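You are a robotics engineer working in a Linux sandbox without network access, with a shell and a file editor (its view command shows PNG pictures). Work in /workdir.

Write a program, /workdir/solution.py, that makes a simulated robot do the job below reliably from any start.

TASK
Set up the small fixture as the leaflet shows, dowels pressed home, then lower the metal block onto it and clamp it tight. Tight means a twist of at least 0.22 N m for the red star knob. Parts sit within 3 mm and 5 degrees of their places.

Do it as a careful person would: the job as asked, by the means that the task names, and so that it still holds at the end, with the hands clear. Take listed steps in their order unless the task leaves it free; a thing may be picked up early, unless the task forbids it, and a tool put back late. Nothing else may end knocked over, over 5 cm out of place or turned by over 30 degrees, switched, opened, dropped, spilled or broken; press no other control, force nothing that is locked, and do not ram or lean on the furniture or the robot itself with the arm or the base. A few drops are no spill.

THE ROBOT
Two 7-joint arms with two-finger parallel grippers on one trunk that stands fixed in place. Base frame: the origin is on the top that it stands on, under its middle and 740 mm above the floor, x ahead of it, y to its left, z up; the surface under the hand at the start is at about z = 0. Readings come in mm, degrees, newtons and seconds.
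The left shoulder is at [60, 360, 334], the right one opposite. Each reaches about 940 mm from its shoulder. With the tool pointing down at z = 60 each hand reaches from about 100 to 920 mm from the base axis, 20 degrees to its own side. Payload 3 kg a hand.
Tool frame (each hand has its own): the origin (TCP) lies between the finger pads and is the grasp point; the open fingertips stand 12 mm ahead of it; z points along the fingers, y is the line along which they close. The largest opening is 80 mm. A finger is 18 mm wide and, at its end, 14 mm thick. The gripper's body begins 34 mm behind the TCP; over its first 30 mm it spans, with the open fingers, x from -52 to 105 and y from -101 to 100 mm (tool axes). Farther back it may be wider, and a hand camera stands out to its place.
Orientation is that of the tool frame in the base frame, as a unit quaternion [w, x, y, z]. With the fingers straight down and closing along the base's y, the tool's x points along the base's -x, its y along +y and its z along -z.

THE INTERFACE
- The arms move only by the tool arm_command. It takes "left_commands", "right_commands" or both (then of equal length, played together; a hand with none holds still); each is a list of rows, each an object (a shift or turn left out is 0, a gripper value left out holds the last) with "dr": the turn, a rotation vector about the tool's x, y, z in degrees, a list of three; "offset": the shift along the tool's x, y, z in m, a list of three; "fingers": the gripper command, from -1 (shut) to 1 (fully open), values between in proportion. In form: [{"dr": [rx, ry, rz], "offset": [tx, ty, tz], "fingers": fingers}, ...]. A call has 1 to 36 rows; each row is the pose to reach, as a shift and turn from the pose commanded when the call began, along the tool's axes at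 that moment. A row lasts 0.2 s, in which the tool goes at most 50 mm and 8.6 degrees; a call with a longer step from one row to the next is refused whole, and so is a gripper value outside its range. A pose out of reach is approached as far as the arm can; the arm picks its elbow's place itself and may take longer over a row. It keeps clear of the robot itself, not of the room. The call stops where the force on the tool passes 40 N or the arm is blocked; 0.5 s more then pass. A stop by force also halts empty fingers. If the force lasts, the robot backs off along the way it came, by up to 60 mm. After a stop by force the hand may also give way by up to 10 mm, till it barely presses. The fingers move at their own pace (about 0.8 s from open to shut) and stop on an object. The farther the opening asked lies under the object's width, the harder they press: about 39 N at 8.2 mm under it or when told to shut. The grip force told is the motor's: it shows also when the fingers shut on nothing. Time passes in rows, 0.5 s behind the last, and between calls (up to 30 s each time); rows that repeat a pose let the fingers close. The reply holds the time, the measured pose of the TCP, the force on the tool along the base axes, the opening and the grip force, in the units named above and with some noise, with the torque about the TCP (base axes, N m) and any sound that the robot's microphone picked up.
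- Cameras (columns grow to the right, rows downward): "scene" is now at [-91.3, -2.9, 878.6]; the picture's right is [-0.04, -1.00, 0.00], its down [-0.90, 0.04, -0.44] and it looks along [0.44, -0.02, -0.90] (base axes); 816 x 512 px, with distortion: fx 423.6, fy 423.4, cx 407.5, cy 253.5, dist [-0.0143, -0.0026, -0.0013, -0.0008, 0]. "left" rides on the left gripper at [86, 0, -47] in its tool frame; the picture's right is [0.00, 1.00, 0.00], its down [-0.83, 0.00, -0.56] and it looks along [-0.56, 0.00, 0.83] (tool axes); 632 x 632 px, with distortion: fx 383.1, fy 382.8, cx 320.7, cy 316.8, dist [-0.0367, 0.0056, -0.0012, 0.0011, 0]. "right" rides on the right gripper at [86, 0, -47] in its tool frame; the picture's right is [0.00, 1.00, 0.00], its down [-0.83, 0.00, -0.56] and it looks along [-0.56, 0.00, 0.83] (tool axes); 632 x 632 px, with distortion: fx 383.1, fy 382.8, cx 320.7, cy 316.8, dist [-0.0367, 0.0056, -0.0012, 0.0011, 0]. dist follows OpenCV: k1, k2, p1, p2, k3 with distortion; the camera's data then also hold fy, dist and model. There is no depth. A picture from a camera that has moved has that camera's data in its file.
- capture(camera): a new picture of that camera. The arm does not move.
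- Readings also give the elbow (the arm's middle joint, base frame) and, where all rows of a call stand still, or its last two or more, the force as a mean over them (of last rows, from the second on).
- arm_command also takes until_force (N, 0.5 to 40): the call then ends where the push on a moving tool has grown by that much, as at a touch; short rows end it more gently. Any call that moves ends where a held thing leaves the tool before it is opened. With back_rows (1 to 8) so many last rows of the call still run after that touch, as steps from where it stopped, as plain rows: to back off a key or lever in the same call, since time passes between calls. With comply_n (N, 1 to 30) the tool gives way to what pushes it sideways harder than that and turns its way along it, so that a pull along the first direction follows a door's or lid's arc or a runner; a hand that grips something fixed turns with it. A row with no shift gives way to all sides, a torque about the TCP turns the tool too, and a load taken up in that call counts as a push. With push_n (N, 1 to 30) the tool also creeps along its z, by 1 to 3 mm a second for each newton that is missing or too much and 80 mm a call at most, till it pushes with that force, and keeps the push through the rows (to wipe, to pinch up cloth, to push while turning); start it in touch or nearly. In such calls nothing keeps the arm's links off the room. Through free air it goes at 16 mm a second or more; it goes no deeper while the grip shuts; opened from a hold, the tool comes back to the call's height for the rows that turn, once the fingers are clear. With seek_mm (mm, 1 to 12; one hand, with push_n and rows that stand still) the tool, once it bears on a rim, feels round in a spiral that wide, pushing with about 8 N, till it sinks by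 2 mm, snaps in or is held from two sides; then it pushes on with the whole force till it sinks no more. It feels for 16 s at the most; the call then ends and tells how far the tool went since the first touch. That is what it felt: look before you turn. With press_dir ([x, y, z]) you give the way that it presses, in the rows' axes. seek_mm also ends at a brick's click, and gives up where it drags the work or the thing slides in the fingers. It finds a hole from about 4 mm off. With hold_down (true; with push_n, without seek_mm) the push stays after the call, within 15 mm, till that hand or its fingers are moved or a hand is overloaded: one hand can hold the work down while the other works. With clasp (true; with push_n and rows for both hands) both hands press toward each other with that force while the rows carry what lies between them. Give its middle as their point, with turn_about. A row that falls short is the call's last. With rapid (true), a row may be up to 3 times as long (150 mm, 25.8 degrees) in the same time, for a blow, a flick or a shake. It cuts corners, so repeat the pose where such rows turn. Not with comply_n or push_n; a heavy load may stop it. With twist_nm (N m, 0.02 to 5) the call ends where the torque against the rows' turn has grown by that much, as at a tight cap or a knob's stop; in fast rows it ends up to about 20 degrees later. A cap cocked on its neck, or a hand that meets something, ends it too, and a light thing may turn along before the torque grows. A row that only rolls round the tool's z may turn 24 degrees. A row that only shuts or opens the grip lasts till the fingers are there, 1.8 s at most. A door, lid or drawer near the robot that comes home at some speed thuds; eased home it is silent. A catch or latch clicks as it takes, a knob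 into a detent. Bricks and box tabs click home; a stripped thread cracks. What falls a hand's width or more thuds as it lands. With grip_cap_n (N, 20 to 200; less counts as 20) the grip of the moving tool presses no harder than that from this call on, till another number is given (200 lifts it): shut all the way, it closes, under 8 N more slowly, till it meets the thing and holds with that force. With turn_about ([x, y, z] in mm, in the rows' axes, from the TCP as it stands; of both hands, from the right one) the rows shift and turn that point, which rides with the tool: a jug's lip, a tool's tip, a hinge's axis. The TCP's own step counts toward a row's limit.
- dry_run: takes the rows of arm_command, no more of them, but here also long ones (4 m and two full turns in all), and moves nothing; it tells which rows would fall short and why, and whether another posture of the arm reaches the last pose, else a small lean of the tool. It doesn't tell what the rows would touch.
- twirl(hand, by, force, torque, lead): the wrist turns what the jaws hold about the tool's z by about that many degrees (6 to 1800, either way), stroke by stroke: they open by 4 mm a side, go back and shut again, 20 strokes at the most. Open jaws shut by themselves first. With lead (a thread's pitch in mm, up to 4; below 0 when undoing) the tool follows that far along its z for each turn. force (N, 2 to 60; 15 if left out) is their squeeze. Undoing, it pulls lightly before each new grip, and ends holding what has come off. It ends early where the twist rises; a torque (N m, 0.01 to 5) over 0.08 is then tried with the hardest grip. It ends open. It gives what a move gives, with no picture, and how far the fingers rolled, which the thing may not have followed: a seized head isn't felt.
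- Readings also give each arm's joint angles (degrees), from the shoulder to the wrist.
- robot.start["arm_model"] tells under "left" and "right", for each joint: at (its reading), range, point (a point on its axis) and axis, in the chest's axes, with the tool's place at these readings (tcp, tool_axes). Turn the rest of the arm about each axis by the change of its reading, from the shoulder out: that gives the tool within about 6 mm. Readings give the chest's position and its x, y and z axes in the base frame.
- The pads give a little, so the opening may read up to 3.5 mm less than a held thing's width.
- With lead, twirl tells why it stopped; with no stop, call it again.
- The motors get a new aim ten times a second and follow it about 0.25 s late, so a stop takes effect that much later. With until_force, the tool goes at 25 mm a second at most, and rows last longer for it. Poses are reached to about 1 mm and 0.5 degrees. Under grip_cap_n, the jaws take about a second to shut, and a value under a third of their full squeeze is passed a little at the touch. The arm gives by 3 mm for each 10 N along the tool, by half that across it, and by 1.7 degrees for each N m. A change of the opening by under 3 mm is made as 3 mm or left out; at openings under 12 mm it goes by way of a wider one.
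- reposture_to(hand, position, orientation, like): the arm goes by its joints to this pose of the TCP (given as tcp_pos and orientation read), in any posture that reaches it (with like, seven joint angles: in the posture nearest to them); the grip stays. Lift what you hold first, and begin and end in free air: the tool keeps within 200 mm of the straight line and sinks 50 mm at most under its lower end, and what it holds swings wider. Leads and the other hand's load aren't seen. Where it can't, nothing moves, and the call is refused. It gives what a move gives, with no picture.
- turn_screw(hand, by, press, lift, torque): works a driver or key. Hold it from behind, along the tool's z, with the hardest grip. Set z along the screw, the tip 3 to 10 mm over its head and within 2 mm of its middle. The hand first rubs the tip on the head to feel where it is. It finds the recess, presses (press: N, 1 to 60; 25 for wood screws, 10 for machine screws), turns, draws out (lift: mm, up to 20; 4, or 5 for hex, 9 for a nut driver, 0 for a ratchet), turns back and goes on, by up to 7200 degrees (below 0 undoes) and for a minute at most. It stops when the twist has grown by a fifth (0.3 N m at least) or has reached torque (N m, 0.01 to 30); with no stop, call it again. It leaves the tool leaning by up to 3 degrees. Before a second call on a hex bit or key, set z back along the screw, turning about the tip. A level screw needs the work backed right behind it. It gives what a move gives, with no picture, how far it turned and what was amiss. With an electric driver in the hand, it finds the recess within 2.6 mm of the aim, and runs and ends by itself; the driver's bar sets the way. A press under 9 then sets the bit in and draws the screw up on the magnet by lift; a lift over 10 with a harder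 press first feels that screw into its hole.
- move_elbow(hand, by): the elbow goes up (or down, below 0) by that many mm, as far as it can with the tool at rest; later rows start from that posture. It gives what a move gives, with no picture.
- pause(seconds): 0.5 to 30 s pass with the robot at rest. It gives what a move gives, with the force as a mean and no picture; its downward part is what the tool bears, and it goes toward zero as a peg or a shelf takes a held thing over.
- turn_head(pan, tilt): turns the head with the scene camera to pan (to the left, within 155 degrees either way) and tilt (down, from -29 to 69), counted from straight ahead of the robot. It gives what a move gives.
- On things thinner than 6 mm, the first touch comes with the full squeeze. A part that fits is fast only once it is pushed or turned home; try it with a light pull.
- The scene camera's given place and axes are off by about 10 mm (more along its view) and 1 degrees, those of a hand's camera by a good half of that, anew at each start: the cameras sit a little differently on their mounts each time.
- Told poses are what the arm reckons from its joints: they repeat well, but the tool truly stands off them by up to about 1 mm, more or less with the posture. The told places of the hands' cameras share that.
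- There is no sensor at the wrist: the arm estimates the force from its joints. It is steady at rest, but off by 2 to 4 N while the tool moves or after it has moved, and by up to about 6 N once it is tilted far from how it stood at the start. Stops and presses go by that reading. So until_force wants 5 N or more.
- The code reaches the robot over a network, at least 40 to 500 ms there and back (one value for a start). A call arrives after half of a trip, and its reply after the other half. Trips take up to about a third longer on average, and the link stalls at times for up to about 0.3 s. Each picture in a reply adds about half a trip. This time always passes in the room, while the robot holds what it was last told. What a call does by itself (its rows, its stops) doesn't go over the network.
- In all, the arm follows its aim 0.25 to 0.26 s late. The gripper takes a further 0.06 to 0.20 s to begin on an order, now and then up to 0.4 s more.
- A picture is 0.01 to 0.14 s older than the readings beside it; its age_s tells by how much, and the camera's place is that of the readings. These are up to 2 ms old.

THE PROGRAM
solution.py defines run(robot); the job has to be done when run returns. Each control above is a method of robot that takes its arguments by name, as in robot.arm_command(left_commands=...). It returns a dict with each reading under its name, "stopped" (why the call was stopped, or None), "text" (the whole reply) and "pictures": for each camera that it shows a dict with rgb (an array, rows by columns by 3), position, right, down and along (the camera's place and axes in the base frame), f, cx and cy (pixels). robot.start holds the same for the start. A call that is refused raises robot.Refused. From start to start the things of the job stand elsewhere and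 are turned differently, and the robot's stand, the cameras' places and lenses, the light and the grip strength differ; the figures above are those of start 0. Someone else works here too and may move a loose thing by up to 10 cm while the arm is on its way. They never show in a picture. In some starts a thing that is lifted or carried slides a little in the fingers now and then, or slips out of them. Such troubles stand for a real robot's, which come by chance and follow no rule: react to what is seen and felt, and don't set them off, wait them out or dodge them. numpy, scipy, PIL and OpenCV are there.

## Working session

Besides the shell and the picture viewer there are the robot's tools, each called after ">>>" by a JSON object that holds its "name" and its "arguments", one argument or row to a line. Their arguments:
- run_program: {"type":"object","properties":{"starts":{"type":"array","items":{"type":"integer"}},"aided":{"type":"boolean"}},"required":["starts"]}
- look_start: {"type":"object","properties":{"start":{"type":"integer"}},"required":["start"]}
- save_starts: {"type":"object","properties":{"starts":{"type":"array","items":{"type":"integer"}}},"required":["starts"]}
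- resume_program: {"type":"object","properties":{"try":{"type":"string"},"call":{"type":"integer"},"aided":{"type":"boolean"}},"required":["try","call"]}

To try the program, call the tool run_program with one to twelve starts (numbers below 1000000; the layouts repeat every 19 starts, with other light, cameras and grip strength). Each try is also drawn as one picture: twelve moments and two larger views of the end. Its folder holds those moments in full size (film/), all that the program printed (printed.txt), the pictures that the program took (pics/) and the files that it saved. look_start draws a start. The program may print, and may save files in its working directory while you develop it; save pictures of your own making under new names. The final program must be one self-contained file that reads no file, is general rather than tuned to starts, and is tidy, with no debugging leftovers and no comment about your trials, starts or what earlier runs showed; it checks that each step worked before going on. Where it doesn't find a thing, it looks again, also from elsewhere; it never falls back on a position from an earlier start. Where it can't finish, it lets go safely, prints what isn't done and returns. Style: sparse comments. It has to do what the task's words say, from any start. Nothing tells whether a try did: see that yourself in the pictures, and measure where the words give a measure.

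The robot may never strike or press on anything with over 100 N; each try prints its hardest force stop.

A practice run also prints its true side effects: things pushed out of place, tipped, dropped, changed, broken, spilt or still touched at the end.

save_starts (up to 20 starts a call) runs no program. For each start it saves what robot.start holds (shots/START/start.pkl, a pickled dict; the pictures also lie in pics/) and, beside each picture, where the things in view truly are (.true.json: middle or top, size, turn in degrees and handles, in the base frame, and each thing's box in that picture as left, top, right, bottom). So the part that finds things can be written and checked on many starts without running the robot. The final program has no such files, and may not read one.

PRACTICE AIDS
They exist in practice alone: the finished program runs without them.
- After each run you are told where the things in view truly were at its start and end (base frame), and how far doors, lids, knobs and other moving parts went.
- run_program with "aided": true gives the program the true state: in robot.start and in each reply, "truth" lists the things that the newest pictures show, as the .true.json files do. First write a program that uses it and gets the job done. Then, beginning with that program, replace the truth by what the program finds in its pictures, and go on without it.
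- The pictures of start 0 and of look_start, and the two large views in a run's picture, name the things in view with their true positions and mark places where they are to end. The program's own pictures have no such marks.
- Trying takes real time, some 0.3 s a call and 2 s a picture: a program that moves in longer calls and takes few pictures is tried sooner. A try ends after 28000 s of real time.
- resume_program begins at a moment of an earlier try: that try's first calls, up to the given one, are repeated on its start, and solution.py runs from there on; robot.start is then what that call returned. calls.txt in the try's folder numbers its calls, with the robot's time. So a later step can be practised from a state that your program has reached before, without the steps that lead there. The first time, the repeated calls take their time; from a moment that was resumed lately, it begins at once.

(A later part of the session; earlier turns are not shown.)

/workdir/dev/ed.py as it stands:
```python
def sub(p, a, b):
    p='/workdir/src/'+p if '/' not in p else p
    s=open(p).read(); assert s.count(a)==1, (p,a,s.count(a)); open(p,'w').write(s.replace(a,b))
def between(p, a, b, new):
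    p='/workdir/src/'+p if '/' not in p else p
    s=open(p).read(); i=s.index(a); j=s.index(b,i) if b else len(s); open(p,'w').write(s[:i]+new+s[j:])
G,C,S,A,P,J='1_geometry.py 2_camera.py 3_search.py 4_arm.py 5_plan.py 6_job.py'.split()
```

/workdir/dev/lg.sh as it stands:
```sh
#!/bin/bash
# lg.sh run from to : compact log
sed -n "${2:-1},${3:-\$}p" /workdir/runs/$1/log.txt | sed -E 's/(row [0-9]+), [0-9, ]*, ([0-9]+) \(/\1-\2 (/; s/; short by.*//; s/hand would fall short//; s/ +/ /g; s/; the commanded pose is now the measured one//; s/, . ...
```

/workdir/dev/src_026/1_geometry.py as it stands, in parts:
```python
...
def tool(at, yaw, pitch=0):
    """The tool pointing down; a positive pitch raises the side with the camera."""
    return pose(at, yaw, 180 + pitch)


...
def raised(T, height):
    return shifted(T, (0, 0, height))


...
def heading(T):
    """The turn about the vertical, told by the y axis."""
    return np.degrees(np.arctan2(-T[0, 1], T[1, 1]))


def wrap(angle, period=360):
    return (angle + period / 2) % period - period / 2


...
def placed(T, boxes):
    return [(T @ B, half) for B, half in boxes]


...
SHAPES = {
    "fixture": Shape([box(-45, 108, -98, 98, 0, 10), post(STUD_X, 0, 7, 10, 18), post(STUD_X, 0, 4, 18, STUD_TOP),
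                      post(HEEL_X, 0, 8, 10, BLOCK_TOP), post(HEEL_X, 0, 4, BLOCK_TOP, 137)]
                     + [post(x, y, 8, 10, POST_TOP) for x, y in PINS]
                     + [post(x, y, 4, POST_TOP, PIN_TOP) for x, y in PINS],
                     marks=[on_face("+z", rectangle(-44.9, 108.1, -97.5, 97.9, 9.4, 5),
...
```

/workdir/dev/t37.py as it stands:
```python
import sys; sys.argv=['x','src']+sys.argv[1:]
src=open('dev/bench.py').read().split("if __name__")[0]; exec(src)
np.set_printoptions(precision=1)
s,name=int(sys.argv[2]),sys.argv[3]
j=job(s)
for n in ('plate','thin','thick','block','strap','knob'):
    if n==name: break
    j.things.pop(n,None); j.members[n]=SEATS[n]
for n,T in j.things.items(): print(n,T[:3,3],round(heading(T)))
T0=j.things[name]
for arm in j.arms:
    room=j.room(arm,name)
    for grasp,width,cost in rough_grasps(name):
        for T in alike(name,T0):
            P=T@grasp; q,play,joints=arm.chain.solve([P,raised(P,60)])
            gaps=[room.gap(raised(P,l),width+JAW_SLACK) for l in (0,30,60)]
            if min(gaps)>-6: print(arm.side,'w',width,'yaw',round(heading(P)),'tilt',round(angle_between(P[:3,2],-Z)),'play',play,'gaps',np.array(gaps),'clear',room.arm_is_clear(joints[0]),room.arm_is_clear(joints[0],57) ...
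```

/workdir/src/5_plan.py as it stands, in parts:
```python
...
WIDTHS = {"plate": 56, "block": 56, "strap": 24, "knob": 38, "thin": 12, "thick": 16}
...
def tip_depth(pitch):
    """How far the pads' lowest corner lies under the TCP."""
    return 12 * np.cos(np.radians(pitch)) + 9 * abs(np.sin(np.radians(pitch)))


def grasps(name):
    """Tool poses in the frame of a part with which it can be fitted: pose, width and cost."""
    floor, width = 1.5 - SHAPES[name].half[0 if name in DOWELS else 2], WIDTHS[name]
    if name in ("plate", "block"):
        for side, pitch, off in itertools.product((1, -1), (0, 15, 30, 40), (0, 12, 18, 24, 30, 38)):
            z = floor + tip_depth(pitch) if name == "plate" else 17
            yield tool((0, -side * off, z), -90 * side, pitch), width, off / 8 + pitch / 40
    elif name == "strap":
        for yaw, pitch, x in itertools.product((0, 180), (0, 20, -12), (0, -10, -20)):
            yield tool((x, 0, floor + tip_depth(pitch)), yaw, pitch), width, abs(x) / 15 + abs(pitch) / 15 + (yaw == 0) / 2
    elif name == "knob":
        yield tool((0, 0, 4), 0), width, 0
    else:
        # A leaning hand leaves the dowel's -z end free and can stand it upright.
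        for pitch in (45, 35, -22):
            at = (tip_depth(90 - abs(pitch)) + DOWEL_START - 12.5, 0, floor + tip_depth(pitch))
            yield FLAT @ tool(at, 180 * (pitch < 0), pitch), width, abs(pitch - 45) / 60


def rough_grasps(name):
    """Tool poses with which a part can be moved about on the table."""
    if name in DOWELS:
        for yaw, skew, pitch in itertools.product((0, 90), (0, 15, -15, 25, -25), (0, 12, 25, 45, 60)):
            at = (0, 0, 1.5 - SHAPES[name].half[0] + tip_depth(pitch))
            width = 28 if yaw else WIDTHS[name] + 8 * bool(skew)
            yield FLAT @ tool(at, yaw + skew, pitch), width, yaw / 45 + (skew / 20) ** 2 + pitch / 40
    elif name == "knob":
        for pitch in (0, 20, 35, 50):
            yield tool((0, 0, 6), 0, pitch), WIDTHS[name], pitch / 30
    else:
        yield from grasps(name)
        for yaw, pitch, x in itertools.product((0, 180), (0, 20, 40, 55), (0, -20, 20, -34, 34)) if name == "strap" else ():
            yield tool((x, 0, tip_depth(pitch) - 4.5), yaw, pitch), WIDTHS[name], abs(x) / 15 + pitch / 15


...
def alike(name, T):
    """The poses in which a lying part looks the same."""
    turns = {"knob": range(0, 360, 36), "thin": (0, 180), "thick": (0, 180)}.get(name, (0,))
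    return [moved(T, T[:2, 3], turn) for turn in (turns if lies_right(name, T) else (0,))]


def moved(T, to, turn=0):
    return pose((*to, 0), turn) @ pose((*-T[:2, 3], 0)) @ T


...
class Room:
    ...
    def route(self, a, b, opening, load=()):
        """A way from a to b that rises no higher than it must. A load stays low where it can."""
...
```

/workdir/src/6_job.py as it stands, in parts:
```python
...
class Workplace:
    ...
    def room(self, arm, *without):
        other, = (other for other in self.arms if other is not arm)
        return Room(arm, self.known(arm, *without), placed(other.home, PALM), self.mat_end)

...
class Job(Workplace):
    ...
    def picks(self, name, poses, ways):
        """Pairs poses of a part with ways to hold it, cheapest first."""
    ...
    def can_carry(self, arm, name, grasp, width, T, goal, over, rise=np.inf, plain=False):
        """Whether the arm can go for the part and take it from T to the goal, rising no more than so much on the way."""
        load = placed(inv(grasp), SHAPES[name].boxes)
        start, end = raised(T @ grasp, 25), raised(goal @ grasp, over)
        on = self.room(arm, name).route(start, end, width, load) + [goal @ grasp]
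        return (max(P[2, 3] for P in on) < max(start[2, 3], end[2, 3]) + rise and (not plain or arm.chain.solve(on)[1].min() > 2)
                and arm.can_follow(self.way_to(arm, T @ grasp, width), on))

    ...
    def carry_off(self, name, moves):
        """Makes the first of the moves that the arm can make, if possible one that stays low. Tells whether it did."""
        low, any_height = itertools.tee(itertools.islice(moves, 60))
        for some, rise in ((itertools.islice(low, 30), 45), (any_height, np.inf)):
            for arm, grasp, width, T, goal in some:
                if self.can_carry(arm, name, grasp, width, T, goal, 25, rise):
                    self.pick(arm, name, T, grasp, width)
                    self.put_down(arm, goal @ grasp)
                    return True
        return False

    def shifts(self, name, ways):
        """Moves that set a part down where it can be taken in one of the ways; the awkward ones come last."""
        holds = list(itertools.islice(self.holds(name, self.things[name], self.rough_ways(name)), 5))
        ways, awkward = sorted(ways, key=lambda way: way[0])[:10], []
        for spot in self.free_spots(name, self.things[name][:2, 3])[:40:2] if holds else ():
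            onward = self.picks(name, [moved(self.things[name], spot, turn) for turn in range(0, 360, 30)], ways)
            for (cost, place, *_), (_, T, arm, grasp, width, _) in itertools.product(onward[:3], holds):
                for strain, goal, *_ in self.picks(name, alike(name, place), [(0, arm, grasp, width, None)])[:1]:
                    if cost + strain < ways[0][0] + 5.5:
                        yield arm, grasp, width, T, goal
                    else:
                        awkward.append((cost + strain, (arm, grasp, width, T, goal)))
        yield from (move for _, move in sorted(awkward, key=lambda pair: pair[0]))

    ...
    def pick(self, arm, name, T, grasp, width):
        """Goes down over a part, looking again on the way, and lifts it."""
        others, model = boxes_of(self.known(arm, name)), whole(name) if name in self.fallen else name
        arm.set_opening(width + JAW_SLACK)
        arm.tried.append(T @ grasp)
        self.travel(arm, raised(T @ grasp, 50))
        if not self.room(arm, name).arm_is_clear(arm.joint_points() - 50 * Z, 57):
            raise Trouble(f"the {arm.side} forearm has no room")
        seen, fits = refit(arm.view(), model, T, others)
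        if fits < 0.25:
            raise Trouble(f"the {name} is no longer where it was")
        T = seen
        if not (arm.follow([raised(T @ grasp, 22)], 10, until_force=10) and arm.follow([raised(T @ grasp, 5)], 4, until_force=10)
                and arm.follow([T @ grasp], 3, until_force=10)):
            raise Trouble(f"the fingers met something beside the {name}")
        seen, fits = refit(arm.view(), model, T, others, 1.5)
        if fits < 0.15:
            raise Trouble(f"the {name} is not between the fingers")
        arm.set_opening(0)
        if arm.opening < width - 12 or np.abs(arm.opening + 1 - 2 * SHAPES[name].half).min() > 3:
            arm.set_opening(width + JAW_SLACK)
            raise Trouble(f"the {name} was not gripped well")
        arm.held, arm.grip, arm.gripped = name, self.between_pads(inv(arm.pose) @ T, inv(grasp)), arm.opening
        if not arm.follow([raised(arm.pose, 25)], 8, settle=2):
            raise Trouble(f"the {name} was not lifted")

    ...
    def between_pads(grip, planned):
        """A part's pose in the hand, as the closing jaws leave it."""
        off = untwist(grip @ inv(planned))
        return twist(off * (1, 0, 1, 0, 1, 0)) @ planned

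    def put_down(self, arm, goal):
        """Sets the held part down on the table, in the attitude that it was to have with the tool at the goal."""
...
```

```bash
cd /workdir && cat src/1_geometry.py
```

```text
"""Sets up the small fixture as its leaflet shows and clamps the metal block on it.

Lengths are in mm and angles in degrees. A pose is a 4 x 4 matrix in the base frame.
The fixture's frame lies on the table under the pallet's middle, with x toward the stud.
"""
import contextlib
import itertools

import cv2
import numpy as np
from numpy.linalg import inv, norm
from scipy.spatial.transform import Rotation


class Trouble(Exception):
    """A step did not work."""


# ---------------------------------------------------------------- poses

X, Y, Z = np.eye(3)


def pose(at=(0, 0, 0), yaw=0, pitch=0, roll=0):
    T = np.eye(4)
    T[:3, :3] = Rotation.from_euler("ZYX", [yaw, pitch, roll], degrees=True).as_matrix()
    T[:3, 3] = at
    return T


def tool(at, yaw, pitch=0):
    """The tool pointing down; a positive pitch raises the side with the camera."""
    return pose(at, yaw, 180 + pitch)


def twist(v):
    T = np.eye(4)
    T[:3, :3] = cv2.Rodrigues(np.radians(np.asarray(v[3:6], float)))[0]
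    T[:3, 3] = v[:3]
    return T


def untwist(T):
    return np.r_[T[:3, 3], Rotation.from_matrix(T[:3, :3]).as_rotvec(degrees=True)]


def shifted(T, by):
    T = T.copy()
    T[:3, 3] += by
    return T


def raised(T, height):
    return shifted(T, (0, 0, height))


def apply(T, points):
    return np.asarray(points, float) @ T[:3, :3].T + T[:3, 3]


def heading(T):
    """The turn about the vertical, told by the y axis."""
    return np.degrees(np.arctan2(-T[0, 1], T[1, 1]))


def wrap(angle, period=360):
    return (angle + period / 2) % period - period / 2


def ramp(value, low, high):
    return np.clip((value - low) / (high - low), 0, 1)


def angle_between(a, b):
    return np.degrees(np.arccos(np.clip(a @ b / norm(a) / norm(b), -1, 1)))


# ---------------------------------------------------------------- shapes

FACE_FRAMES = {"+z": pose(), "-z": pose(pitch=180), "+x": pose(pitch=90), "-x": pose(pitch=-90),
               "+y": pose(roll=-90), "-y": pose(roll=90)}


def line(a, b, n, trim=0.06):
    """Samples of an edge: rows of point and direction."""
    a, b = np.array(a, float), np.array(b, float)
    t = np.linspace(trim, 1 - trim, n)[:, None]
    return np.c_[a + (b - a) * t, np.tile((b - a) / norm(b - a), (n, 1))]


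def polygon(corners, step, trim=0.06):
    corners = np.array(corners, float)
    return np.vstack([line(a, b, max(2, int(norm(b - a) / step)), trim)
                      for a, b in zip(corners, np.roll(corners, -1, 0))])


def rectangle(x0, x1, y0, y1, z, step, trim=0.06):
    return polygon([(x0, y0, z), (x1, y0, z), (x1, y1, z), (x0, y1, z)], step, trim)


def circle(x, y, z, r, n=16):
    a = np.arange(n) * 2 * np.pi / n
    c, s = np.cos(a), np.sin(a)
    return np.c_[x + r * c, y + r * s, np.full(n, z), -s, c, np.zeros(n)]


def on_face(face, *marks):
    """Marks drawn in a frame whose z looks out of a face: rows of point, direction and normal."""
    F, marks = FACE_FRAMES[face], np.vstack(marks)
    return np.c_[apply(F, marks[:, :3]), marks[:, 3:] @ F[:3, :3].T, np.tile(F[:3, 2], (len(marks), 1))]


def holes(face, height, found):
    return on_face(face, *(circle(x, y, height, r, max(16, int(2.5 * r))) for x, y, r in found))


def corners(half):
    return np.array(list(itertools.product((-1, 1), repeat=3))) * half


def chamfered(half, by):
    return np.vstack([corners(np.array(half) - by * (1 - np.eye(3)[k])) for k in range(3)])


def turned(*rings):
    return np.vstack([circle(0, 0, z, r, 32)[:, :3] for z, r in rings])


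def lobed(*rings):
    a = np.radians(np.arange(0, 360, 6))
    return np.vstack([np.c_[np.c_[np.cos(a), np.sin(a)] * (r + 1.3 * np.cos(5 * a))[:, None], np.full(60, z)] for z, r in rings])


def box(x0, x1, y0, y1, z0, z1):
    return pose(((x0 + x1) / 2, (y0 + y1) / 2, (z0 + z1) / 2)), np.abs([x1 - x0, y1 - y0, z1 - z0]) / 2


def post(x, y, r, z0, z1):
    return box(x - r, x + r, y - r, y + r, z0, z1)


def placed(T, boxes):
    return [(T @ B, half) for B, half in boxes]


def skin(boxes, step):
    """Points that cover the faces of boxes."""
    found = []
    for B, half in boxes:
        grid = np.stack(np.meshgrid(*[np.linspace(-h, h, int(2 * h / step) + 2) for h in half]), -1).reshape(-1, 3)
        found.append(apply(B, grid[(np.abs(grid) > half - 1e-6).any(1)]))
    return np.vstack(found)


def distance(points, boxes):
    """How far the nearest of the points is from the boxes; below zero inside."""
    least = np.inf
    if len(points):
        for B, half in boxes:
            out = np.abs((points - B[:3, 3]) @ B[:3, :3]) - half
            least = min(least, (norm(np.maximum(out, 0), axis=1) + np.minimum(out.max(1), 0)).min())
    return least


def hidden(eye, points, boxes, grow):
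    """Which points lie behind one of the boxes, seen from the eye."""
    behind = np.zeros(len(points), bool)
    for B, half in boxes:
        start = (eye - B[:3, 3]) @ B[:3, :3]
        if (np.abs(start) < half + grow).all():
            continue
        way = (points - eye) @ B[:3, :3] + 1e-9
        a, b = (-half - grow - start) / way, (half + grow - start) / way
        enter, leave = np.minimum(a, b).max(1), np.maximum(a, b).min(1)
        behind |= (enter < leave) & (enter < 1) & (leave > 0)
    return behind


class Shape:
    """Boxes for collisions, a convex hull for the outline, and marks on the faces."""

    def __init__(self, boxes, hull=None, marks=(), step=5):
        self.boxes, self.hull = boxes, hull
        self.marks = np.vstack([np.zeros((0, 9)), *marks])
        self.half = boxes[0][1]
        self.points = skin(boxes, step)


def solid(half):
    return [(np.eye(4), np.array(half, float))]


def dowel(r):
    return Shape(solid((r, r, 14)), turned((-14, r - 2), (-10, r), (10, r), (14, r - 2)),
                 [on_face(face, circle(0, 0, 14, r - 2, 24)) for face in ("+z", "-z")])


PINS = ((0, 66), (-16, -66), (16, -66))
POST_TOP, PIN_TOP, PALLET_TOP, BLOCK_TOP, STRAP_TOP, STUD_TOP = 50, 60.5, 68, 126, 138, 158.5
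STUD_X, HEEL_X, DOWEL_Y = 62, 92, 33
PLATE_HOLES = [(x, y, 4.3) for x, y in PINS] + [(0, DOWEL_Y, 6.1), (0, -DOWEL_Y, 8.1)]
STRAP_HOLES = [(7, 0, 4.7), (37, 0, 4.3)]
LEAFLET_BOARD = pose((76, 0, 135), pitch=-60)

BLOCK_TOP_MARKS = on_face("+z", rectangle(-26.3, 26.3, -50.3, 50.3, 29, 4), rectangle(-17.1, 17.1, 21.1, 45.2, 29, 4, 0.25),
                          rectangle(-17.1, 17.1, -45.2, -21.1, 29, 4, 0.25))
FRONT_HOLES = [(z, y, 4) for y in (-43, 43) for z in (20.5, -3.5)]
KNOB_TOP_MARKS = holes("+z", 11.5, [(0, 0, 9.2), (0, 0, 4.25)])

SHAPES = {
    "fixture": Shape([box(-45, 108, -98, 98, 0, 10), post(STUD_X, 0, 7, 10, 18), post(STUD_X, 0, 4, 18, STUD_TOP),
                      post(HEEL_X, 0, 8, 10, BLOCK_TOP), post(HEEL_X, 0, 4, BLOCK_TOP, 137)]
                     + [post(x, y, 8, 10, POST_TOP) for x, y in PINS]
                     + [post(x, y, 4, POST_TOP, PIN_TOP) for x, y in PINS],
                     marks=[on_face("+z", rectangle(-44.9, 108.1, -97.5, 97.9, 9.4, 5),
                                    rectangle(-40.1, -28.1, -34.8, 35.2, 9.4, 3, 0.2))]),
    "leaflet": Shape([(LEAFLET_BOARD, np.array([152, 212, 3.0])), box(10, 195, -210, 210, 0, 4)],
                     apply(LEAFLET_BOARD, corners((150, 208, 1))), step=8),
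    "holder": Shape(solid((22, 55, 8)), chamfered((22, 55, 8), 1)),
    "plate": Shape(solid((28, 79, 9)), chamfered((28, 79, 9), 0.6), [holes("+z", 9, PLATE_HOLES), holes("-z", 9, PLATE_HOLES[:3])]),
    "thin": dowel(6),
    "thick": dowel(8),
    "block": Shape(solid((28, 52, 29)), chamfered((28, 52, 29), 1.7), [BLOCK_TOP_MARKS]),
    "strap": Shape(solid((49, 12, 6)), chamfered((49, 12, 6), 0.6),
                   [holes("+z", 6, STRAP_HOLES), holes("-z", 6, np.multiply(STRAP_HOLES, (-1, 1, 1)))]),
    "knob": Shape(solid((19, 19, 11.5)), None, [KNOB_TOP_MARKS]),
    "whole block": Shape(solid((28, 52, 29)), chamfered((28, 52, 29), 1.7), [
        BLOCK_TOP_MARKS, holes("-z", 29, [(0, -DOWEL_Y, 8.5), (0, DOWEL_Y, 6.5)]),
        holes("-x", 28, FRONT_HOLES + [(5, -14, 10), (5, 15, 12)]), holes("+x", 28, [(-4.5, -14.5, 12), (-4.5, 14.5, 12)]),
        holes("+y", 52, [(0, -8, 11)]), holes("-y", 52, [(0, 8, 11)])]),
    "whole knob": Shape(solid((19, 19, 11.5)), lobed((-4, 16), (-2, 18), (9.5, 18), (11.5, 16)),
                        [KNOB_TOP_MARKS, holes("-z", 11.5, [(0, 0, 8.5), (0, 0, 4.25)])]),
}
DOWELS = ("thin", "thick")
ROUND = (*DOWELS, "knob")
SEATS = {
    "plate": pose((0, 0, POST_TOP + 9)),
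    "thin": pose((0, DOWEL_Y, PALLET_TOP)),
    "thick": pose((0, -DOWEL_Y, PALLET_TOP)),
    "block": pose((0, 0, PALLET_TOP + 29)),
    "strap": pose((STUD_X - 7, 0, BLOCK_TOP + 6)),
    "knob": pose((STUD_X, 0, STRAP_TOP + 11.5)),
}

# The quarter turns that a part needs to lie right, with its x, y, +z or -z up.
QUARTER_TURNS = {"plate": (2, 1, 0, 2), "block": (2, 1, 0, 2), "strap": (1, 2, 0, 0), "knob": (1, 1, 0, 2),
                 "thin": (0, 0, 1, 1), "thick": (0, 0, 1, 1)}

PALM = [box(-19, 19, -102, 102, -70, -34), box(-23, 23, -102, 102, -110, -70), box(-53, -19, -17, 17, -82, -44),
        box(72, 110, -15, 15, -82, -47), box(20, 75, -8, 8, -100, -66), box(-45, 45, -100, 100, -155, -106),
        box(-50, 50, -50, 50, -265, -155)]


def finger_boxes(opening):
    y = opening / 2
    return [b for s in (1, -1) for b in (box(-9, 9, s * y, s * (y + 14), -8, 12),
                                         box(-10.5, 10.5, s * (y + 7), s * (y + 25), -34, -8))]


def alone(name):
    return {name: np.eye(4)}


def whole(name):
    """The name of the shape that shows a part from all sides."""
    return "whole " + name if "whole " + name in SHAPES else name


def boxes_of(things):
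    return [b for name, T in things.items() for b in placed(T, SHAPES[name].boxes)]


def lying(name, x, y, yaw):
    """The pose of a loose thing on the table."""
    if name in DOWELS:
        return pose((x, y, SHAPES[name].half[0]), yaw, 90)
    return pose((x, y, 0 if name in ("fixture", "leaflet") else SHAPES[name].half[2]), yaw)


def turns_left(name, up):
    """How many quarter turns a part needs to lie right when this direction in it points up."""
    side = np.abs(up).argmax()
    return QUARTER_TURNS[name][side + (side == 2 and up[2] < 0)]


def lies_right(name, T):
    right = lying(name, 0, 0, 0)
    return (turns_left(name, T[2, :3]) == 0 and abs(T[2, 3] - right[2, 3]) < 3
            and abs(angle_between(T[:3, 2] * np.sign(T[2, 2] + 1e-9), Z) - angle_between(right[:3, 2], Z)) < 8)
```

```bash
cd /workdir && cp -r src dev/src_031b && python3 dev/t37.py 3 strap; ls shots/3/pics; W=190 dev/lg.sh 031_start41 419 470 | head -60
```

```text
fixture [ 325. -150.    0.] 0
leaflet [494.3 -76.3   0.1] 8
holder [415.  70.   8.] 0
strap [ 231. -277.    6.] 98
left w 24 yaw 98 tilt 0 play [34.6 38.8] gaps [2.1 2.1 2.1] clear True True
left w 24 yaw 98 tilt 0 play [36.  40.1] gaps [2.1 2.1 2.1] clear True True
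left w 24 yaw 98 tilt 0 play [37.4 40. ] gaps [2.1 2.1 2.1] clear True True
left w 24 yaw 98 tilt 20 play [3.  7.6] gaps [-5.2  2.1  2.1] clear True True
left w 24 yaw 98 tilt 12 play [39.9 38.6] gaps [2.1 2.1 2.1] clear True True
left w 24 yaw 98 tilt 12 play [39.5 38.4] gaps [2.1 2.1 2.8] clear True True
left w 24 yaw 98 tilt 12 play [38.3 38.2] gaps [4.8 4.8 4.8] clear True True
left w 24 yaw -82 tilt 0 play [34.6 38.8] gaps [2.1 2.1 2.1] clear True True
left w 24 yaw -82 tilt 0 play [36.  40.1] gaps [2.1 2.1 2.1] clear True True
left w 24 yaw -82 tilt 0 play [37.4 41.4] gaps [2.1 2.1 2.1] clear True True
left w 24 yaw -82 tilt 20 play [36.5 42.9] gaps [2.1 2.1 2.7] clear True True
left w 24 yaw -82 tilt 20 play [34.5 40.9] gaps [3.9 4.8 4.5] clear True True
left w 24 yaw -82 tilt 20 play [32.3 38.8] gaps [4.8 4.8 4.5] clear True True
left w 24 yaw -82 tilt 12 play [15.3 20.5] gaps [2.1 2.1 2.1] clear True True
left w 24 yaw -82 tilt 12 play [16.8 21.8] gaps [2.1 2.1 2.1] clear True True
left w 24 yaw 98 tilt 0 play [34.6 38.8] gaps [2.1 2.1 2.1] clear True True
left w 24 yaw 98 tilt 0 play [37.4 40. ] gaps [2.1 2.1 2.1] clear True True
left w 24 yaw 98 tilt 0 play [31.9 36.2] gaps [-3.9  2.6  2.6] clear True True
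left w 24 yaw 98 tilt 0 play [39.5 39.8] gaps [4.8 4.8 4.8] clear True True
left w 24 yaw 98 tilt 20 play [3.  7.6] gaps [-5.2  2.1  2.1] clear True True
left w 24 yaw 98 tilt 20 play [4.  9.6] gaps [2.1 2.1 2.2] clear True True
left w 24 yaw -82 tilt 0 play [34.6 38.8] gaps [2.1 2.1 2.1] clear True True
left w 24 yaw -82 tilt 0 play [37.4 41.4] gaps [2.1 2.1 2.1] clear True True
left w 24 yaw -82 tilt 0 play [31.9 36.2] gaps [-3.9  2.6  2.6] clear True True
left w 24 yaw -82 tilt 0 play [39.5 43.4] gaps [4.8 4.8 4.8] clear True True
left w 24 yaw -82 tilt 20 play [36.5 42.9] gaps [2.1 2.1 2.7] clear True True
left w 24 yaw -82 tilt 20 play [32.3 38.8] gaps [4.8 4.8 4.5] clear True True
left w 24 yaw -82 tilt 20 play [40.1 46.7] gaps [2.1 2.1 2.1] clear True True
left w 24 yaw -82 tilt 20 play [29.  35.5] gaps [7.5 7.5 5.8] clear True True
left w 24 yaw -82 tilt 20 play [42.4 49.1] gaps [-3.2  2.1  2.7] clear True True
left w 24 yaw -82 tilt 40 play [-1. -1.] gaps [4.8 4.8 4.8] clear True True
left w 24 yaw -82 tilt 40 play [-1. -1.] gaps [7.5 7.5 7.5] clear True True
left w 24 yaw -82 tilt 40 play [19.9 27.2] gaps [2.1 2.1 2.1] clear True True
left w 24 yaw -82 tilt 40 play [-1. -1.] gaps [7.8 9.7 9.1] clear True True
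left w 24 yaw -82 tilt 40 play [24.9 31.8] gaps [2.1 2.1 2.1] clear True True
left w 24 yaw -82 tilt 55 play [-1. -1.] gaps [-2.4  5.2  4.8] clear True True
left w 24 yaw -82 tilt 55 play [-1. -1.] gaps [-2.4  7.9  7.5] clear True True
left w 24 yaw -82 tilt 55 play [-1. -1.] gaps [-2.4  2.5  2.1] clear True True
left w 24 yaw -82 tilt 55 play [-1. -1.] gaps [-2.4 10.2 10.2] clear True True
left w 24 yaw -82 tilt 55 play [-1. -1.] gaps [-2.4  2.1  2.1] clear True True
right w 24 yaw 98 tilt 0 play [-1. -1.] gaps [2.1 2.1 2.1] clear False False
right w 24 yaw 98 tilt 0 play [-1. -1.] gaps [2.1 2.1 2.1] clear False False
right w 24 yaw 98 tilt 0 play [-1. -1.] gaps [2.1 2.1 2.1] clear False True
right w 24 yaw 98 tilt 20 play [ 1.2 -1. ] gaps [-5.2  2.1  2.1] clear True True
right w 24 yaw 98 tilt 12 play [ 4.1 -1. ] gaps [2.1 2.1 2.1] clear True True
right w 24 yaw 98 tilt 12 play [ 4.2 -1. ] gaps [2.1 2.1 2.8] clear True True
right w 24 yaw 98 tilt 12 play [ 4.2 -1. ] gaps [4.8 4.8 4.8] clear True True
right w 24 yaw -82 tilt 0 play [-1. -1.] gaps [2.1 2.1 2.1] clear False False
right w 24 yaw -82 tilt 0 play [-1. -1.] gaps [2.1 2.1 2.1] clear False False
right w 24 yaw -82 tilt 0 play [-1. -1.] gaps [2.1 2.1 2.1] clear False True
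right w 24 yaw -82 tilt 20 play [ 4.1 -1. ] gaps [2.1 2.1 2.7] clear True True
right w 24 yaw -82 tilt 20 play [ 3.6 -1. ] gaps [3.9 4.8 4.5] clear True True
right w 24 yaw -82 tilt 20 play [ 3.3 -1. ] gaps [4.8 4.8 4.5] clear True True
right w 24 yaw -82 tilt 12 play [-1. -1.] gaps [2.1 2.1 2.1] clear True True
right w 24 yaw -82 tilt 12 play [-1. -1.] gaps [2.1 2.1 2.1] clear True True
right w 24 yaw 98 tilt 0 play [-1. -1.] gaps [2.1 2.1 2.1] clear False False
right w 24 yaw 98 tilt 0 play [-1. -1.] gaps [2.1 2.1 2.1] clear False True
right w 24 yaw 98 tilt 0 play [-1. -1.] gaps [-3.9  2.6  2.6] clear False False
right w 24 yaw 98 tilt 0 play [-1. -1.] gaps [4.8 4.8 4.8] clear True True
right w 24 yaw 98 tilt 20 play [ 1.2 -1. ] gaps [-5.2  2.1  2.1] clear True True
right w 24 yaw 98 tilt 20 play [ 0.8 -1. ] gaps [2.1 2.1 2.2] clear True True
right w 24 yaw -82 tilt 0 play [-1. -1.] gaps [2.1 2.1 2.1] clear False False
right w 24 yaw -82 tilt 0 play [-1. -1.] gaps [2.1 2.1 2.1] clear False True
right w 24 yaw -82 tilt 0 play [-1. -1.] gaps [-3.9  2.6  2.6] clear False False
right w 24 yaw -82 tilt 0 play [-1. -1.] gaps [4.8 4.8 4.8] clear True True
right w 24 yaw -82 tilt 20 play [ 4.1 -1. ] gaps [2.1 2.1 2.7] clear True True
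right w 24 yaw -82 tilt 20 play [ 3.3 -1. ] gaps [4.8 4.8 4.5] clear True True
right w 24 yaw -82 tilt 20 play [ 5.1 -1. ] gaps [2.1 2.1 2.1] clear True True
right w 24 yaw -82 tilt 20 play [ 2.8 -1. ] gaps [7.5 7.5 5.8] clear True True
right w 24 yaw -82 tilt 20 play [ 5.9 -1. ] gaps [-3.2  2.1  2.7] clear True True
right w 24 yaw -82 tilt 40 play [ 1.7 -1. ] gaps [4.8 4.8 4.8] clear True True
right w 24 yaw -82 tilt 40 play [ 1.6 -1. ] gaps [7.5 7.5 7.5] clear True True
right w 24 yaw -82 tilt 40 play [ 2. -1.] gaps [2.1 2.1 2.1] clear True True
right w 24 yaw -82 tilt 40 play [ 1.7 -1. ] gaps [7.8 9.7 9.1] clear True True
right w 24 yaw -82 tilt 40 play [ 2.3 -1. ] gaps [2.1 2.1 2.1] clear True True
right w 24 yaw -82 tilt 55 play [ 5. -1.] gaps [-2.4  5.2  4.8] clear True True
right w 24 yaw -82 tilt 55 play [ 5.5 -1. ] gaps [-2.4  7.9  7.5] clear True True
right w 24 yaw -82 tilt 55 play [ 4.8 -1. ] gaps [-2.4  2.5  2.1] clear True True
right w 24 yaw -82 tilt 55 play [ 5.9 -1. ] gaps [-2.4 10.2 10.2] clear True True
right w 24 yaw -82 tilt 55 play [ 4.8 -1. ] gaps [-2.4  2.1  2.1] clear True True
000_left.json
000_left.png
000_left.true.json
000_right.json
000_right.png
000_right.true.json
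000_scene.json
000_scene.png
000_scene.true.json
#382 t750 l [ 326.4 -183.1 94. ] f [-1.5 5.4 20.4] o 0.0 q [ 34 34 31 114 -28 38 -38] 
#383 t752 l [ 326.4 -183.1 94. ] f [-0.6 3.3 23.6] o 0.0 q [ 34 34 30 114 -28 38 -38] 
#384 t753 l [ 326.4 -183.1 94. ] f [-1. 4.2 25.9] o 0.0 q [ 34 34 30 114 -28 38 -38] 
#385 t755 l [ 325.3 -180.3 121. ] f [ 1.8 0.3 -3.4] o 0.0 q [ 32 31 33 115 -25 41 -39] 
> mount block
> bring block
> inspect block
#387 t765 l [472. 485.3 357.4] f [ 1.3 -1.9 -0.8] o 0.0 q [-19 -22 2 138 0 64 -40] 
#388 t767 l [428.4 617.9 399.4] f [-0.1 -1.9 -1.1] o 0.0 q [-28 -19 -6 129 -2 71 -33] 
pic 056 scene #389 ([339.0, -334.0, 29.0], 104.0, 0)
= ['knob']
#391 t770 r [ 428.9 -617.9 400. ] f [ 0.2 -0.7 0.9] o 80.0 q [-40 -20 5 129 2 70 -36] 
#393 t776 r [ 428.9 -388.7 216.1] f [-1.6 -1.2 1.4] o 80.0 q [ -4 -16 -2 153 5 52 -156] 
#394 t778 r [ 414.6 -342.7 159.8] f [-0.2 0.2 0.5] o 80.0 q [ 2 -9 0 156 2 45 -174] 
pic 057 right #395 ([339.0, -334.0, 29.0], 104.0, 0)
<[ 338.1 -334.1 28.9] y-165.3>
> pick right block <[ 338.1 -334.1 28.9] y-165.3>
#398 t780 r [ 414.6 -342.7 159.9] f [-0.2 0.2 0.5] o 72.0 q [ 2 -9 0 156 2 45 -174] 
#400 t786 r [ 389.4 -347. 124.8] f [-0.1 0.5 0.8] o 72.0 q [-27 -4 32 157 -7 45 -15] 
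#401 t791 r [ 342.8 -351.6 96.3] f [-1.4 0.1 0.9] o 72.0 q [-35 1 21 162 47 50 20] 
pic 058 right #402 ([339.0, -334.0, 29.0], 104.0, 0)
fit block [ 0.1 -0.6 -0.1] [-0. 0. -0.1] q 0.87 at [ 338.2 -334.7 28.8]
#403 t793 r [ 342.3 -352.4 67.4] f [-1.2 0.8 1.6] o 72.0 q [-39 8 26 161 48 44 18] {'until_force': 10} 
#404 t795 r [ 343.1 -352.5 51. ] f [-1.8 0.3 1.4] o 72.0 q [-39 12 25 160 48 41 16] {'until_force': 10} 
#405 t796 r [ 342.9 -351.7 45.3] f [-1. 0.3 -0.1] o 72.0 q [-39 13 25 160 49 40 15] {'until_force': 10} 
pic 059 right #406 ([339.0, -334.0, 29.0], 104.0, 0)
fit block [-0.2 -0.2 0.1] [-0. 0. 0.] q 0.92 at [ 338. -334.9 28.9]
#407 t798 r [ 342.5 -351.9 45.3] f [ 0.4 0.9 -1. ] o 56.0 q [-39 13 25 160 48 40 15] 
#408 t799 r [ 342.6 -351.6 70.5] f [-0.3 0.4 -7.1] o 56.0 q [-39 7 25 161 48 45 18] 
grip [ 3. -0. 24.] [ 64. 0. -76.9]
= (right, <[ 0. 0. 97.] y-0.0>)
> lower right <[ 0. 0. 97.] y-0.0>
#410 t806 r [ 331.2 -152.7 231.3] f [-0.3 0.1 -5.3] o 56.0 q [ -9 -9 55 140 -11 80 -24] 
#411 t808 r [ 323.3 -133.1 151.8] f [ 0.4 -0.8 -6. ] o 56.0 q [ -6 6 57 144 -30 70 -17] 
> watch right
pic 060 right #412 ([323.0, -152.0, 136.0], -90.0, 0)
PRINT watch 0.82
fit fixture+plate+thin+thick [-0.4 0.4 -0.1] [0. 0. 0.] q 1.00 at [ 323.9 -150.2 -0.2]
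= <[ 323.9 -150.2 -0.2] y0.3>
grip [ 3.8 0.5 24.3] [ 63.9 -0. -76.9]
#413 t810 r [ 324.8 -132.3 139.9] f [-0.3 -0.9 -6.1] o 56.0 q [ -5 10 56 143 -33 70 -15] {'until_force': 12} 
#414 t811 r [ 324.5 -131.9 132.1] f [ 1.4 -0.2 -5.7] o 56.0 q [ -4 12 55 143 -35 70 -12] {'until_force': 12} 
#415 t812 r [ 325. -131.3 130.7] f [ 0.9 -0.9 -5.4] o 56.0 q [ -4 12 55 143 -35 70 -12] {'until_force': 12} 
#416 t816 r [ 324.8 -131.8 113.7] f [-0.1 0.8 -2.7] o 56.0 q [ -4 17 54 143 -39 69 -9] {'until_force': 13} stopped in row 15 (right hand): TOUCH
PRINT short 0.6
= <[ 0. 0. 97.] y-0.0>
> let_go right
#417 t818 r [ 324.9 -131.7 113.5] f [ 1.2 -0.9 1.7] o 66.0 q [ -4 17 54 142 -39 69 -9] 
#418 t820 r [ 324.2 -131.8 158.1] f [ 0.1 -1. -0.3] o 66.0 q [ -7 6 59 144 -29 71 -18] 
> confirm right block <[ 0. 0. 97.] y-0.0>
pic 061 right #419 ([325.0, -150.0, 97.0], -90.0, 0)
```

View /workdir/shots/3/pics/000_scene.png

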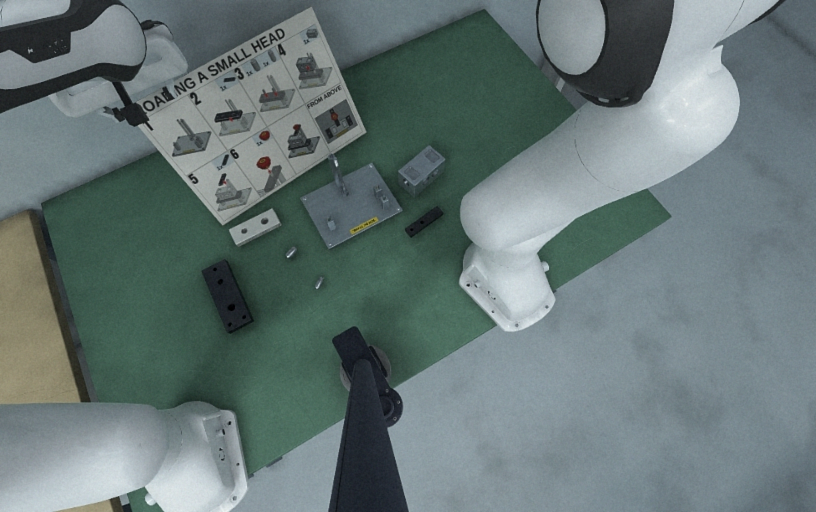

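```bash
cd /workdir && PYTHONPATH=dev python3 - <<'E'
from ed import *
sub(P,'''        for yaw, pitch, x in itertools.product((0, 180), (0, 20, 40, 55), (0, -20, 20, -34, 34)) if name == "strap" else ():
            yield tool((x, 0, tip_depth(pitch) - 4.5), yaw, pitch), WIDTHS[name], abs(x) / 15 + pitch / 15
''','''    if name == "strap":
        for yaw, pitch, x in itertools.product((0, 180), (0, 20, 40, 55), (0, -20, 20, -34, 34)):
            yield tool((x, 0, tip_depth(pitch) - 4.5), yaw, pitch), WIDTHS[name], abs(x) / 15 + pitch / 15
        for yaw, skew, pitch, x in itertools.product((0, 180), (25, -25, 40, -40), (0, 20, 40), (0, -18, 18)):
            width = round(WIDTHS[name] + 0.6 * abs(skew))
            yield tool((x, 0, tip_depth(pitch) - 4.5), yaw + skew, pitch), width, abs(x) / 15 + pitch / 15 + abs(skew) / 10


def squared(name, grasp):
    """A grasp as it is once the closing jaws have turned the strap square to them."""
    skew = wrap(heading(grasp), 180) if name == "strap" and abs(grasp[2, 1]) < 0.5 else 0
    return moved(grasp, grasp[:2, 3], -skew)
''')
sub(J,'''        load = placed(inv(grasp), SHAPES[name].boxes)
        start, end = raised(T @ grasp, 25), raised(goal @ grasp, over)
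        on = self.room(arm, name).route(start, end, width, load) + [goal @ grasp]
''','''        hold = squared(name, grasp)
        start, end = raised(T @ grasp, 25), raised(goal @ hold, over)
        on = self.room(arm, name).route(start, end, width, placed(inv(hold), SHAPES[name].boxes)) + [goal @ hold]
''')
sub(J,'''                    self.put_down(arm, goal @ grasp)
''','''                    self.put_down(arm, goal @ squared(name, grasp))
''')
sub(J,'''self.picks(name, alike(name, place), [(0, arm, grasp, width, None)])[:1]''','''self.picks(name, alike(name, place), [(0, arm, squared(name, grasp), width, None)])[:1]''')
sub(J,'''        if arm.opening < width - 12 or np.abs(arm.opening + 1 - 2 * SHAPES[name].half).min() > 3:
''','''        hold, sizes = squared(name, grasp), 2 * SHAPES[name].half
        if arm.opening < min(width, sizes @ np.abs(hold[:3, 1])) - 12 or np.abs(arm.opening + 1 - sizes).min() > 3:
''')
sub(J,'''self.between_pads(inv(arm.pose) @ T, inv(grasp))''','''self.between_pads(inv(arm.pose) @ T, inv(hold))''')
E
sed -n 30,62p src/5_plan.py; python3 dev/t37.py 3 strap | grep -v 'w 24' | grep -v '\-1\. *\]' 
```

```text
    elif name == "knob":
        yield tool((0, 0, 4), 0), width, 0
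    else:
        # A leaning hand leaves the dowel's -z end free and can stand it upright.
        for pitch in (45, 35, -22):
            at = (tip_depth(90 - abs(pitch)) + DOWEL_START - 12.5, 0, floor + tip_depth(pitch))
            yield FLAT @ tool(at, 180 * (pitch < 0), pitch), width, abs(pitch - 45) / 60


def rough_grasps(name):
    """Tool poses with which a part can be moved about on the table."""
    if name in DOWELS:
        for yaw, skew, pitch in itertools.product((0, 90), (0, 15, -15, 25, -25), (0, 12, 25, 45, 60)):
            at = (0, 0, 1.5 - SHAPES[name].half[0] + tip_depth(pitch))
            width = 28 if yaw else WIDTHS[name] + 8 * bool(skew)
            yield FLAT @ tool(at, yaw + skew, pitch), width, yaw / 45 + (skew / 20) ** 2 + pitch / 40
    elif name == "knob":
        for pitch in (0, 20, 35, 50):
            yield tool((0, 0, 6), 0, pitch), WIDTHS[name], pitch / 30
    else:
        yield from grasps(name)
    if name == "strap":
        for yaw, pitch, x in itertools.product((0, 180), (0, 20, 40, 55), (0, -20, 20, -34, 34)):
            yield tool((x, 0, tip_depth(pitch) - 4.5), yaw, pitch), WIDTHS[name], abs(x) / 15 + pitch / 15
        for yaw, skew, pitch, x in itertools.product((0, 180), (25, -25, 40, -40), (0, 20, 40), (0, -18, 18)):
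            width = round(WIDTHS[name] + 0.6 * abs(skew))
            yield tool((x, 0, tip_depth(pitch) - 4.5), yaw + skew, pitch), width, abs(x) / 15 + pitch / 15 + abs(skew) / 10


def squared(name, grasp):
    """A grasp as it is once the closing jaws have turned the strap square to them."""
    skew = wrap(heading(grasp), 180) if name == "strap" and abs(grasp[2, 1]) < 0.5 else 0
    return moved(grasp, grasp[:2, 3], -skew)
fixture [ 325. -150.    0.] 0
leaflet [494.3 -76.3   0.1] 8
holder [415.  70.   8.] 0
strap [ 231. -277.    6.] 98
left w 39 yaw 123 tilt 0 play [37.1 41.2] gaps [-3.5  8.2 10.3] clear True True
left w 39 yaw 73 tilt 0 play [22.1 20.1] gaps [ 9.5 12.  11.5] clear True True
left w 39 yaw 73 tilt 0 play [21.4 19.6] gaps [5.1 6.2 8.4] clear True True
left w 39 yaw 73 tilt 0 play [22.8 20.4] gaps [16.6 16.6 11.5] clear True True
left w 39 yaw 73 tilt 20 play [10.7 15.1] gaps [ 2.9 13.1 27.1] clear False True
left w 39 yaw 73 tilt 20 play [13.3 17.3] gaps [18.2 23.1 11.8] clear False True
left w 48 yaw 138 tilt 20 play [17.9 22.8] gaps [-5.8 -5.8 -5.8] clear True True
left w 48 yaw 138 tilt 20 play [15.8 21.2] gaps [-3.5 -2.3 -2.6] clear True True
left w 48 yaw 58 tilt 20 play [11.8  9.8] gaps [10.  17.2 22.5] clear True True
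left w 48 yaw 58 tilt 20 play [12.2  8.5] gaps [13.4 23.6 32.9] clear True True
left w 48 yaw 58 tilt 20 play [ 9.8 11.2] gaps [-3.   7.5 14.4] clear False True
left w 39 yaw -57 tilt 0 play [37.1 41.2] gaps [-3.5  8.2 10.3] clear True True
left w 39 yaw -57 tilt 20 play [33.4 39.9] gaps [ 5.1 17.   6.5] clear True True
left w 39 yaw -57 tilt 40 play [-1. 18.] gaps [-0.5 10.9 23.3] clear True True
left w 39 yaw -107 tilt 0 play [34.6 38.8] gaps [ 9.5 12.  11.5] clear True True
left w 39 yaw -107 tilt 0 play [37.1 41.2] gaps [5.1 6.2 8.4] clear True True
left w 39 yaw -107 tilt 0 play [32.1 36.5] gaps [16.6 16.6 11.5] clear True True
left w 39 yaw -107 tilt 20 play [34.6 41.1] gaps [-5.6 -2.9 -2.9] clear True True
left w 48 yaw -42 tilt 40 play [-1.  14.9] gaps [-1.6  6.6 22. ] clear True True
left w 48 yaw -122 tilt 0 play [34.6 38.8] gaps [-3. -3. -3.] clear True True
left w 48 yaw -122 tilt 0 play [37.1 41.2] gaps [-3.9  2.4  2.4] clear True True
left w 48 yaw -122 tilt 0 play [32.1 36.5] gaps [-1.7 -0.3 -0.3] clear True True
right w 48 yaw -42 tilt 40 play [4.8 1.2] gaps [-1.6  6.6 22. ] clear True True
```

```bash
cd /workdir && cat dev/debug.py; cat dev/exp8.py; cat dev/ed.py
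```

```text
import pickle, time, functools
np.set_printoptions(suppress=True, precision=1, linewidth=200)
NAMES = {'pallet plate': 'plate', 'metal block': 'block', 'clamp strap': 'strap', 'thin dowel': 'thin', 'thick dowel': 'thick',
         'red star knob': 'knob', 'leaflet': 'leaflet', 'dowel holder': 'holder'}
DBG = dict(n=0, depth=0, job=None, stack=[], calls=0, clock=0)
_LOG = open('log.txt', 'w'); _print = print
def _log(*a): _print(' ' * DBG['depth'], *a, file=_LOG, flush=True)
def print(*a):
    _log('PRINT', *a)
    if str(a[0]).startswith(('Trouble', 'Not', 'Done')): _print(*a)
def _short(x):
    if isinstance(x, Arm): return x.side
    if isinstance(x, np.ndarray) and x.shape == (4, 4): return f'<{x[:3, 3]} y{heading(x):.1f}>'
    if isinstance(x, np.ndarray) and x.shape == (3,): return str(x)
    if isinstance(x, tuple): return '(' + ', '.join(_short(y) for y in x) + ')'
    return str(x)[:40] if isinstance(x, (str, int, float, bool, type(None), np.floating)) else type(x).__name__
class _Robot:
    def __init__(s, r): s.r = r; s.start = r.start; s.Refused = r.Refused
    def __getattr__(s, k):
        f = getattr(s.r, k)
        def g(**kw):
            DBG['calls'] += 1
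            try: r = f(**kw)
            except s.Refused as e: _log('REFUSED', k, e); raise
            DBG['clock'] = r.get('clock', DBG['clock'])
            if k == 'dry_run':
                if 'fall short' in r['text']: _log('dry_run:', r['text'][:200].replace('\n', ' '))
            elif k == 'capture':
                DBG['n'] += 1; cam = kw['camera']; job = DBG['job']; arm = next((a for a in job.arms if a.side == cam), None)
                tag = [t for t in DBG['stack'] if t not in ('look_at',)][-1:]
                d = dict(pic=r['pictures'][cam], truth=r.get('truth'), things=dict(job.things), members=dict(job.members), shift=job.scene_shift)
                if arm: d.update(mount=arm.mount, tool=arm.pose, opening=arm.opening, fixture=arm.fixture, held=arm.held, grip=arm.grip)
                pickle.dump(d, open(f"{DBG['n']:03d}_{cam[0]}_{''.join(tag)}.pkl", 'wb'))
                t = [(t['centre'], t['yaw'], t['tilt']) for t in r.get('truth') or [] if NAMES.get(t['name']) == DBG.get('part')]
                _log(f"pic {DBG['n']:03d} {cam} #{DBG['calls']}", *t)
            else:
                h = kw.get('hand') or ('left' if 'left_commands' in kw else 'right')
                extra = [l for l in r['text'].split('\n') if not l.startswith(('left_', 'right_', 'chest', 'head', 'clock', 'left joints', 'right joints', 'stops so far', 'hardest press'))]
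                _log(f"#{DBG['calls']} t{DBG['clock']:.0f} {k[:6]} {h[0]}", np.array(r[h + '_tcp_pos']), 'f', np.array(r[h + '_contact_force']), 'o', r[h + '_gripper_width'], 'q', np.round(r[h + '_joint angles']).astype(int),
                     {a: b for a, b in kw.items() if not a.endswith('commands') and a not in ('hand', 'position', 'orientation', 'like')} or '', ' | '.join(extra)[:330].replace('; the commanded pose now lies on the row\'s line, as far along as the tool got', '').replace('the force on the tool changed by as much as was asked', 'TOUCH'))
            return r
        return g
def _trace(cls, names):
    for n in names.split():
        if not hasattr(cls, n): continue
        def wrap_(f, n=n):
            def g(self, *a, **k):
                if n == 'mount':
                    DBG['part'] = a[0]
                    state = dict(things=self.things, members=self.members, scene_shift=self.scene_shift, arms=[(x.mount, x.fixture) for x in self.arms], start={k: v for k, v in self.robot.start.items() if k != 'pictures'})
                    pickle.dump(state, open(f"state_{a[0]}_{DBG['calls']}.st", 'wb'))
                _log('>', n, *map(_short, a[:3])); DBG['depth'] += 1; DBG['stack'].append(n)
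                try:
                    r = f(self, *a, **k)
                    if r is not None and n not in ('look_at', 'go_to_best'): _log('=', r if n == 'survey' else _short(r))
                    if n == 'calibrate': _log(untwist(a[0].fixture), untwist(a[0].mount))
                    if n == 'inspect': _log(_short(self.things[a[0]]))
                    if n in ('pick', 'watch'): _log('grip', a[0].grip[:3, 3], a[0].grip[:3, 2] * 100)
                    return r
                finally: DBG['depth'] -= 1; DBG['stack'].pop()
            return g
        setattr(cls, n, wrap_(getattr(cls, n)))
_trace(Job, 'survey search calibrate inspect bring carry_off drag pick put_down let_go watch lower press mount recover tighten confirm locate hunt turn_over set_right')
_fit = fit
def fit(view, members, T, *a, **k):
    U, q = _fit(view, members, T, *a, **k)
    if DBG['stack'] and (DBG['stack'][-1] in ('pick',) or DBG['stack'][-1] == 'watch' and 'fixture' in members):
        _log('fit', '+'.join(members), U[:3, 3] - T[:3, 3], untwist(inv(T) @ U)[3:], 'q %.2f' % q, 'at', U[:3, 3])
    return U, q
_best = Hunt.best
def _best2(self, seeds, leaning):
    T, q = _best(self, seeds, leaning); _log('PRINT best', leaning, _short(T), T is not None and T[2, :3] * 100, 'q %.2f' % q); return T, q
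Hunt.best = _best2
_init = Job.__init__
def _init2(self, robot):
    DBG['job'] = self; _init(self, _Robot(robot))
Job.__init__ = _init2

_work = Job.work
def _work2(self):
    if self.robot.start['clock'] < 1: return _work(self)
    path = open('/workdir/dev/resume.txt').read().strip()
    st = pickle.load(open(path, 'rb'))
    self.things, self.members, self.scene_shift = st['things'], st['members'], st['scene_shift']
    for a, (m, f) in zip(self.arms, st['arms']): a.mount, a.fixture = m, f
    self.prepare = self.survey
    first = path.split('state_')[1].split('_')[0]
    global STEPS
    STEPS = {k: STEPS[k] for k in list(STEPS)[list(STEPS).index(first):]}
    _work(self)
Job.work = _work2
def _work8(self):
    r = self.robot
    st = pickle.load(open(open('/workdir/dev/resume.txt').read().strip(), 'rb'))
    self.things, self.members, self.scene_shift = st['things'], st['members'], st['scene_shift']
    for a, (m, f) in zip(self.arms, st['arms']): a.mount, a.fixture = m, f
    self.members['knob'] = SEATS['knob']; del self.things['knob']; DBG['part'] = 'knob'
    tt = self.takes_twist
    def t2(arm, goal, mark):
        r.capture(camera=arm.side); out = tt(arm, goal, mark); r.capture(camera=arm.side); return out
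    self.takes_twist = t2
    for arm in self.arms:
        if arm.pose[2, 3] < 200: arm.follow([raised(arm.pose, 45)], 8)
    self.tighten()
Job.work = _work8
def sub(p, a, b):
    p='/workdir/src/'+p if '/' not in p else p
    s=open(p).read(); assert s.count(a)==1, (p,a,s.count(a)); open(p,'w').write(s.replace(a,b))
def between(p, a, b, new):
    p='/workdir/src/'+p if '/' not in p else p
    s=open(p).read(); i=s.index(a); j=s.index(b,i) if b else len(s); open(p,'w').write(s[:i]+new+s[j:])
G,C,S,A,P,J='1_geometry.py 2_camera.py 3_search.py 4_arm.py 5_plan.py 6_job.py'.split()
```

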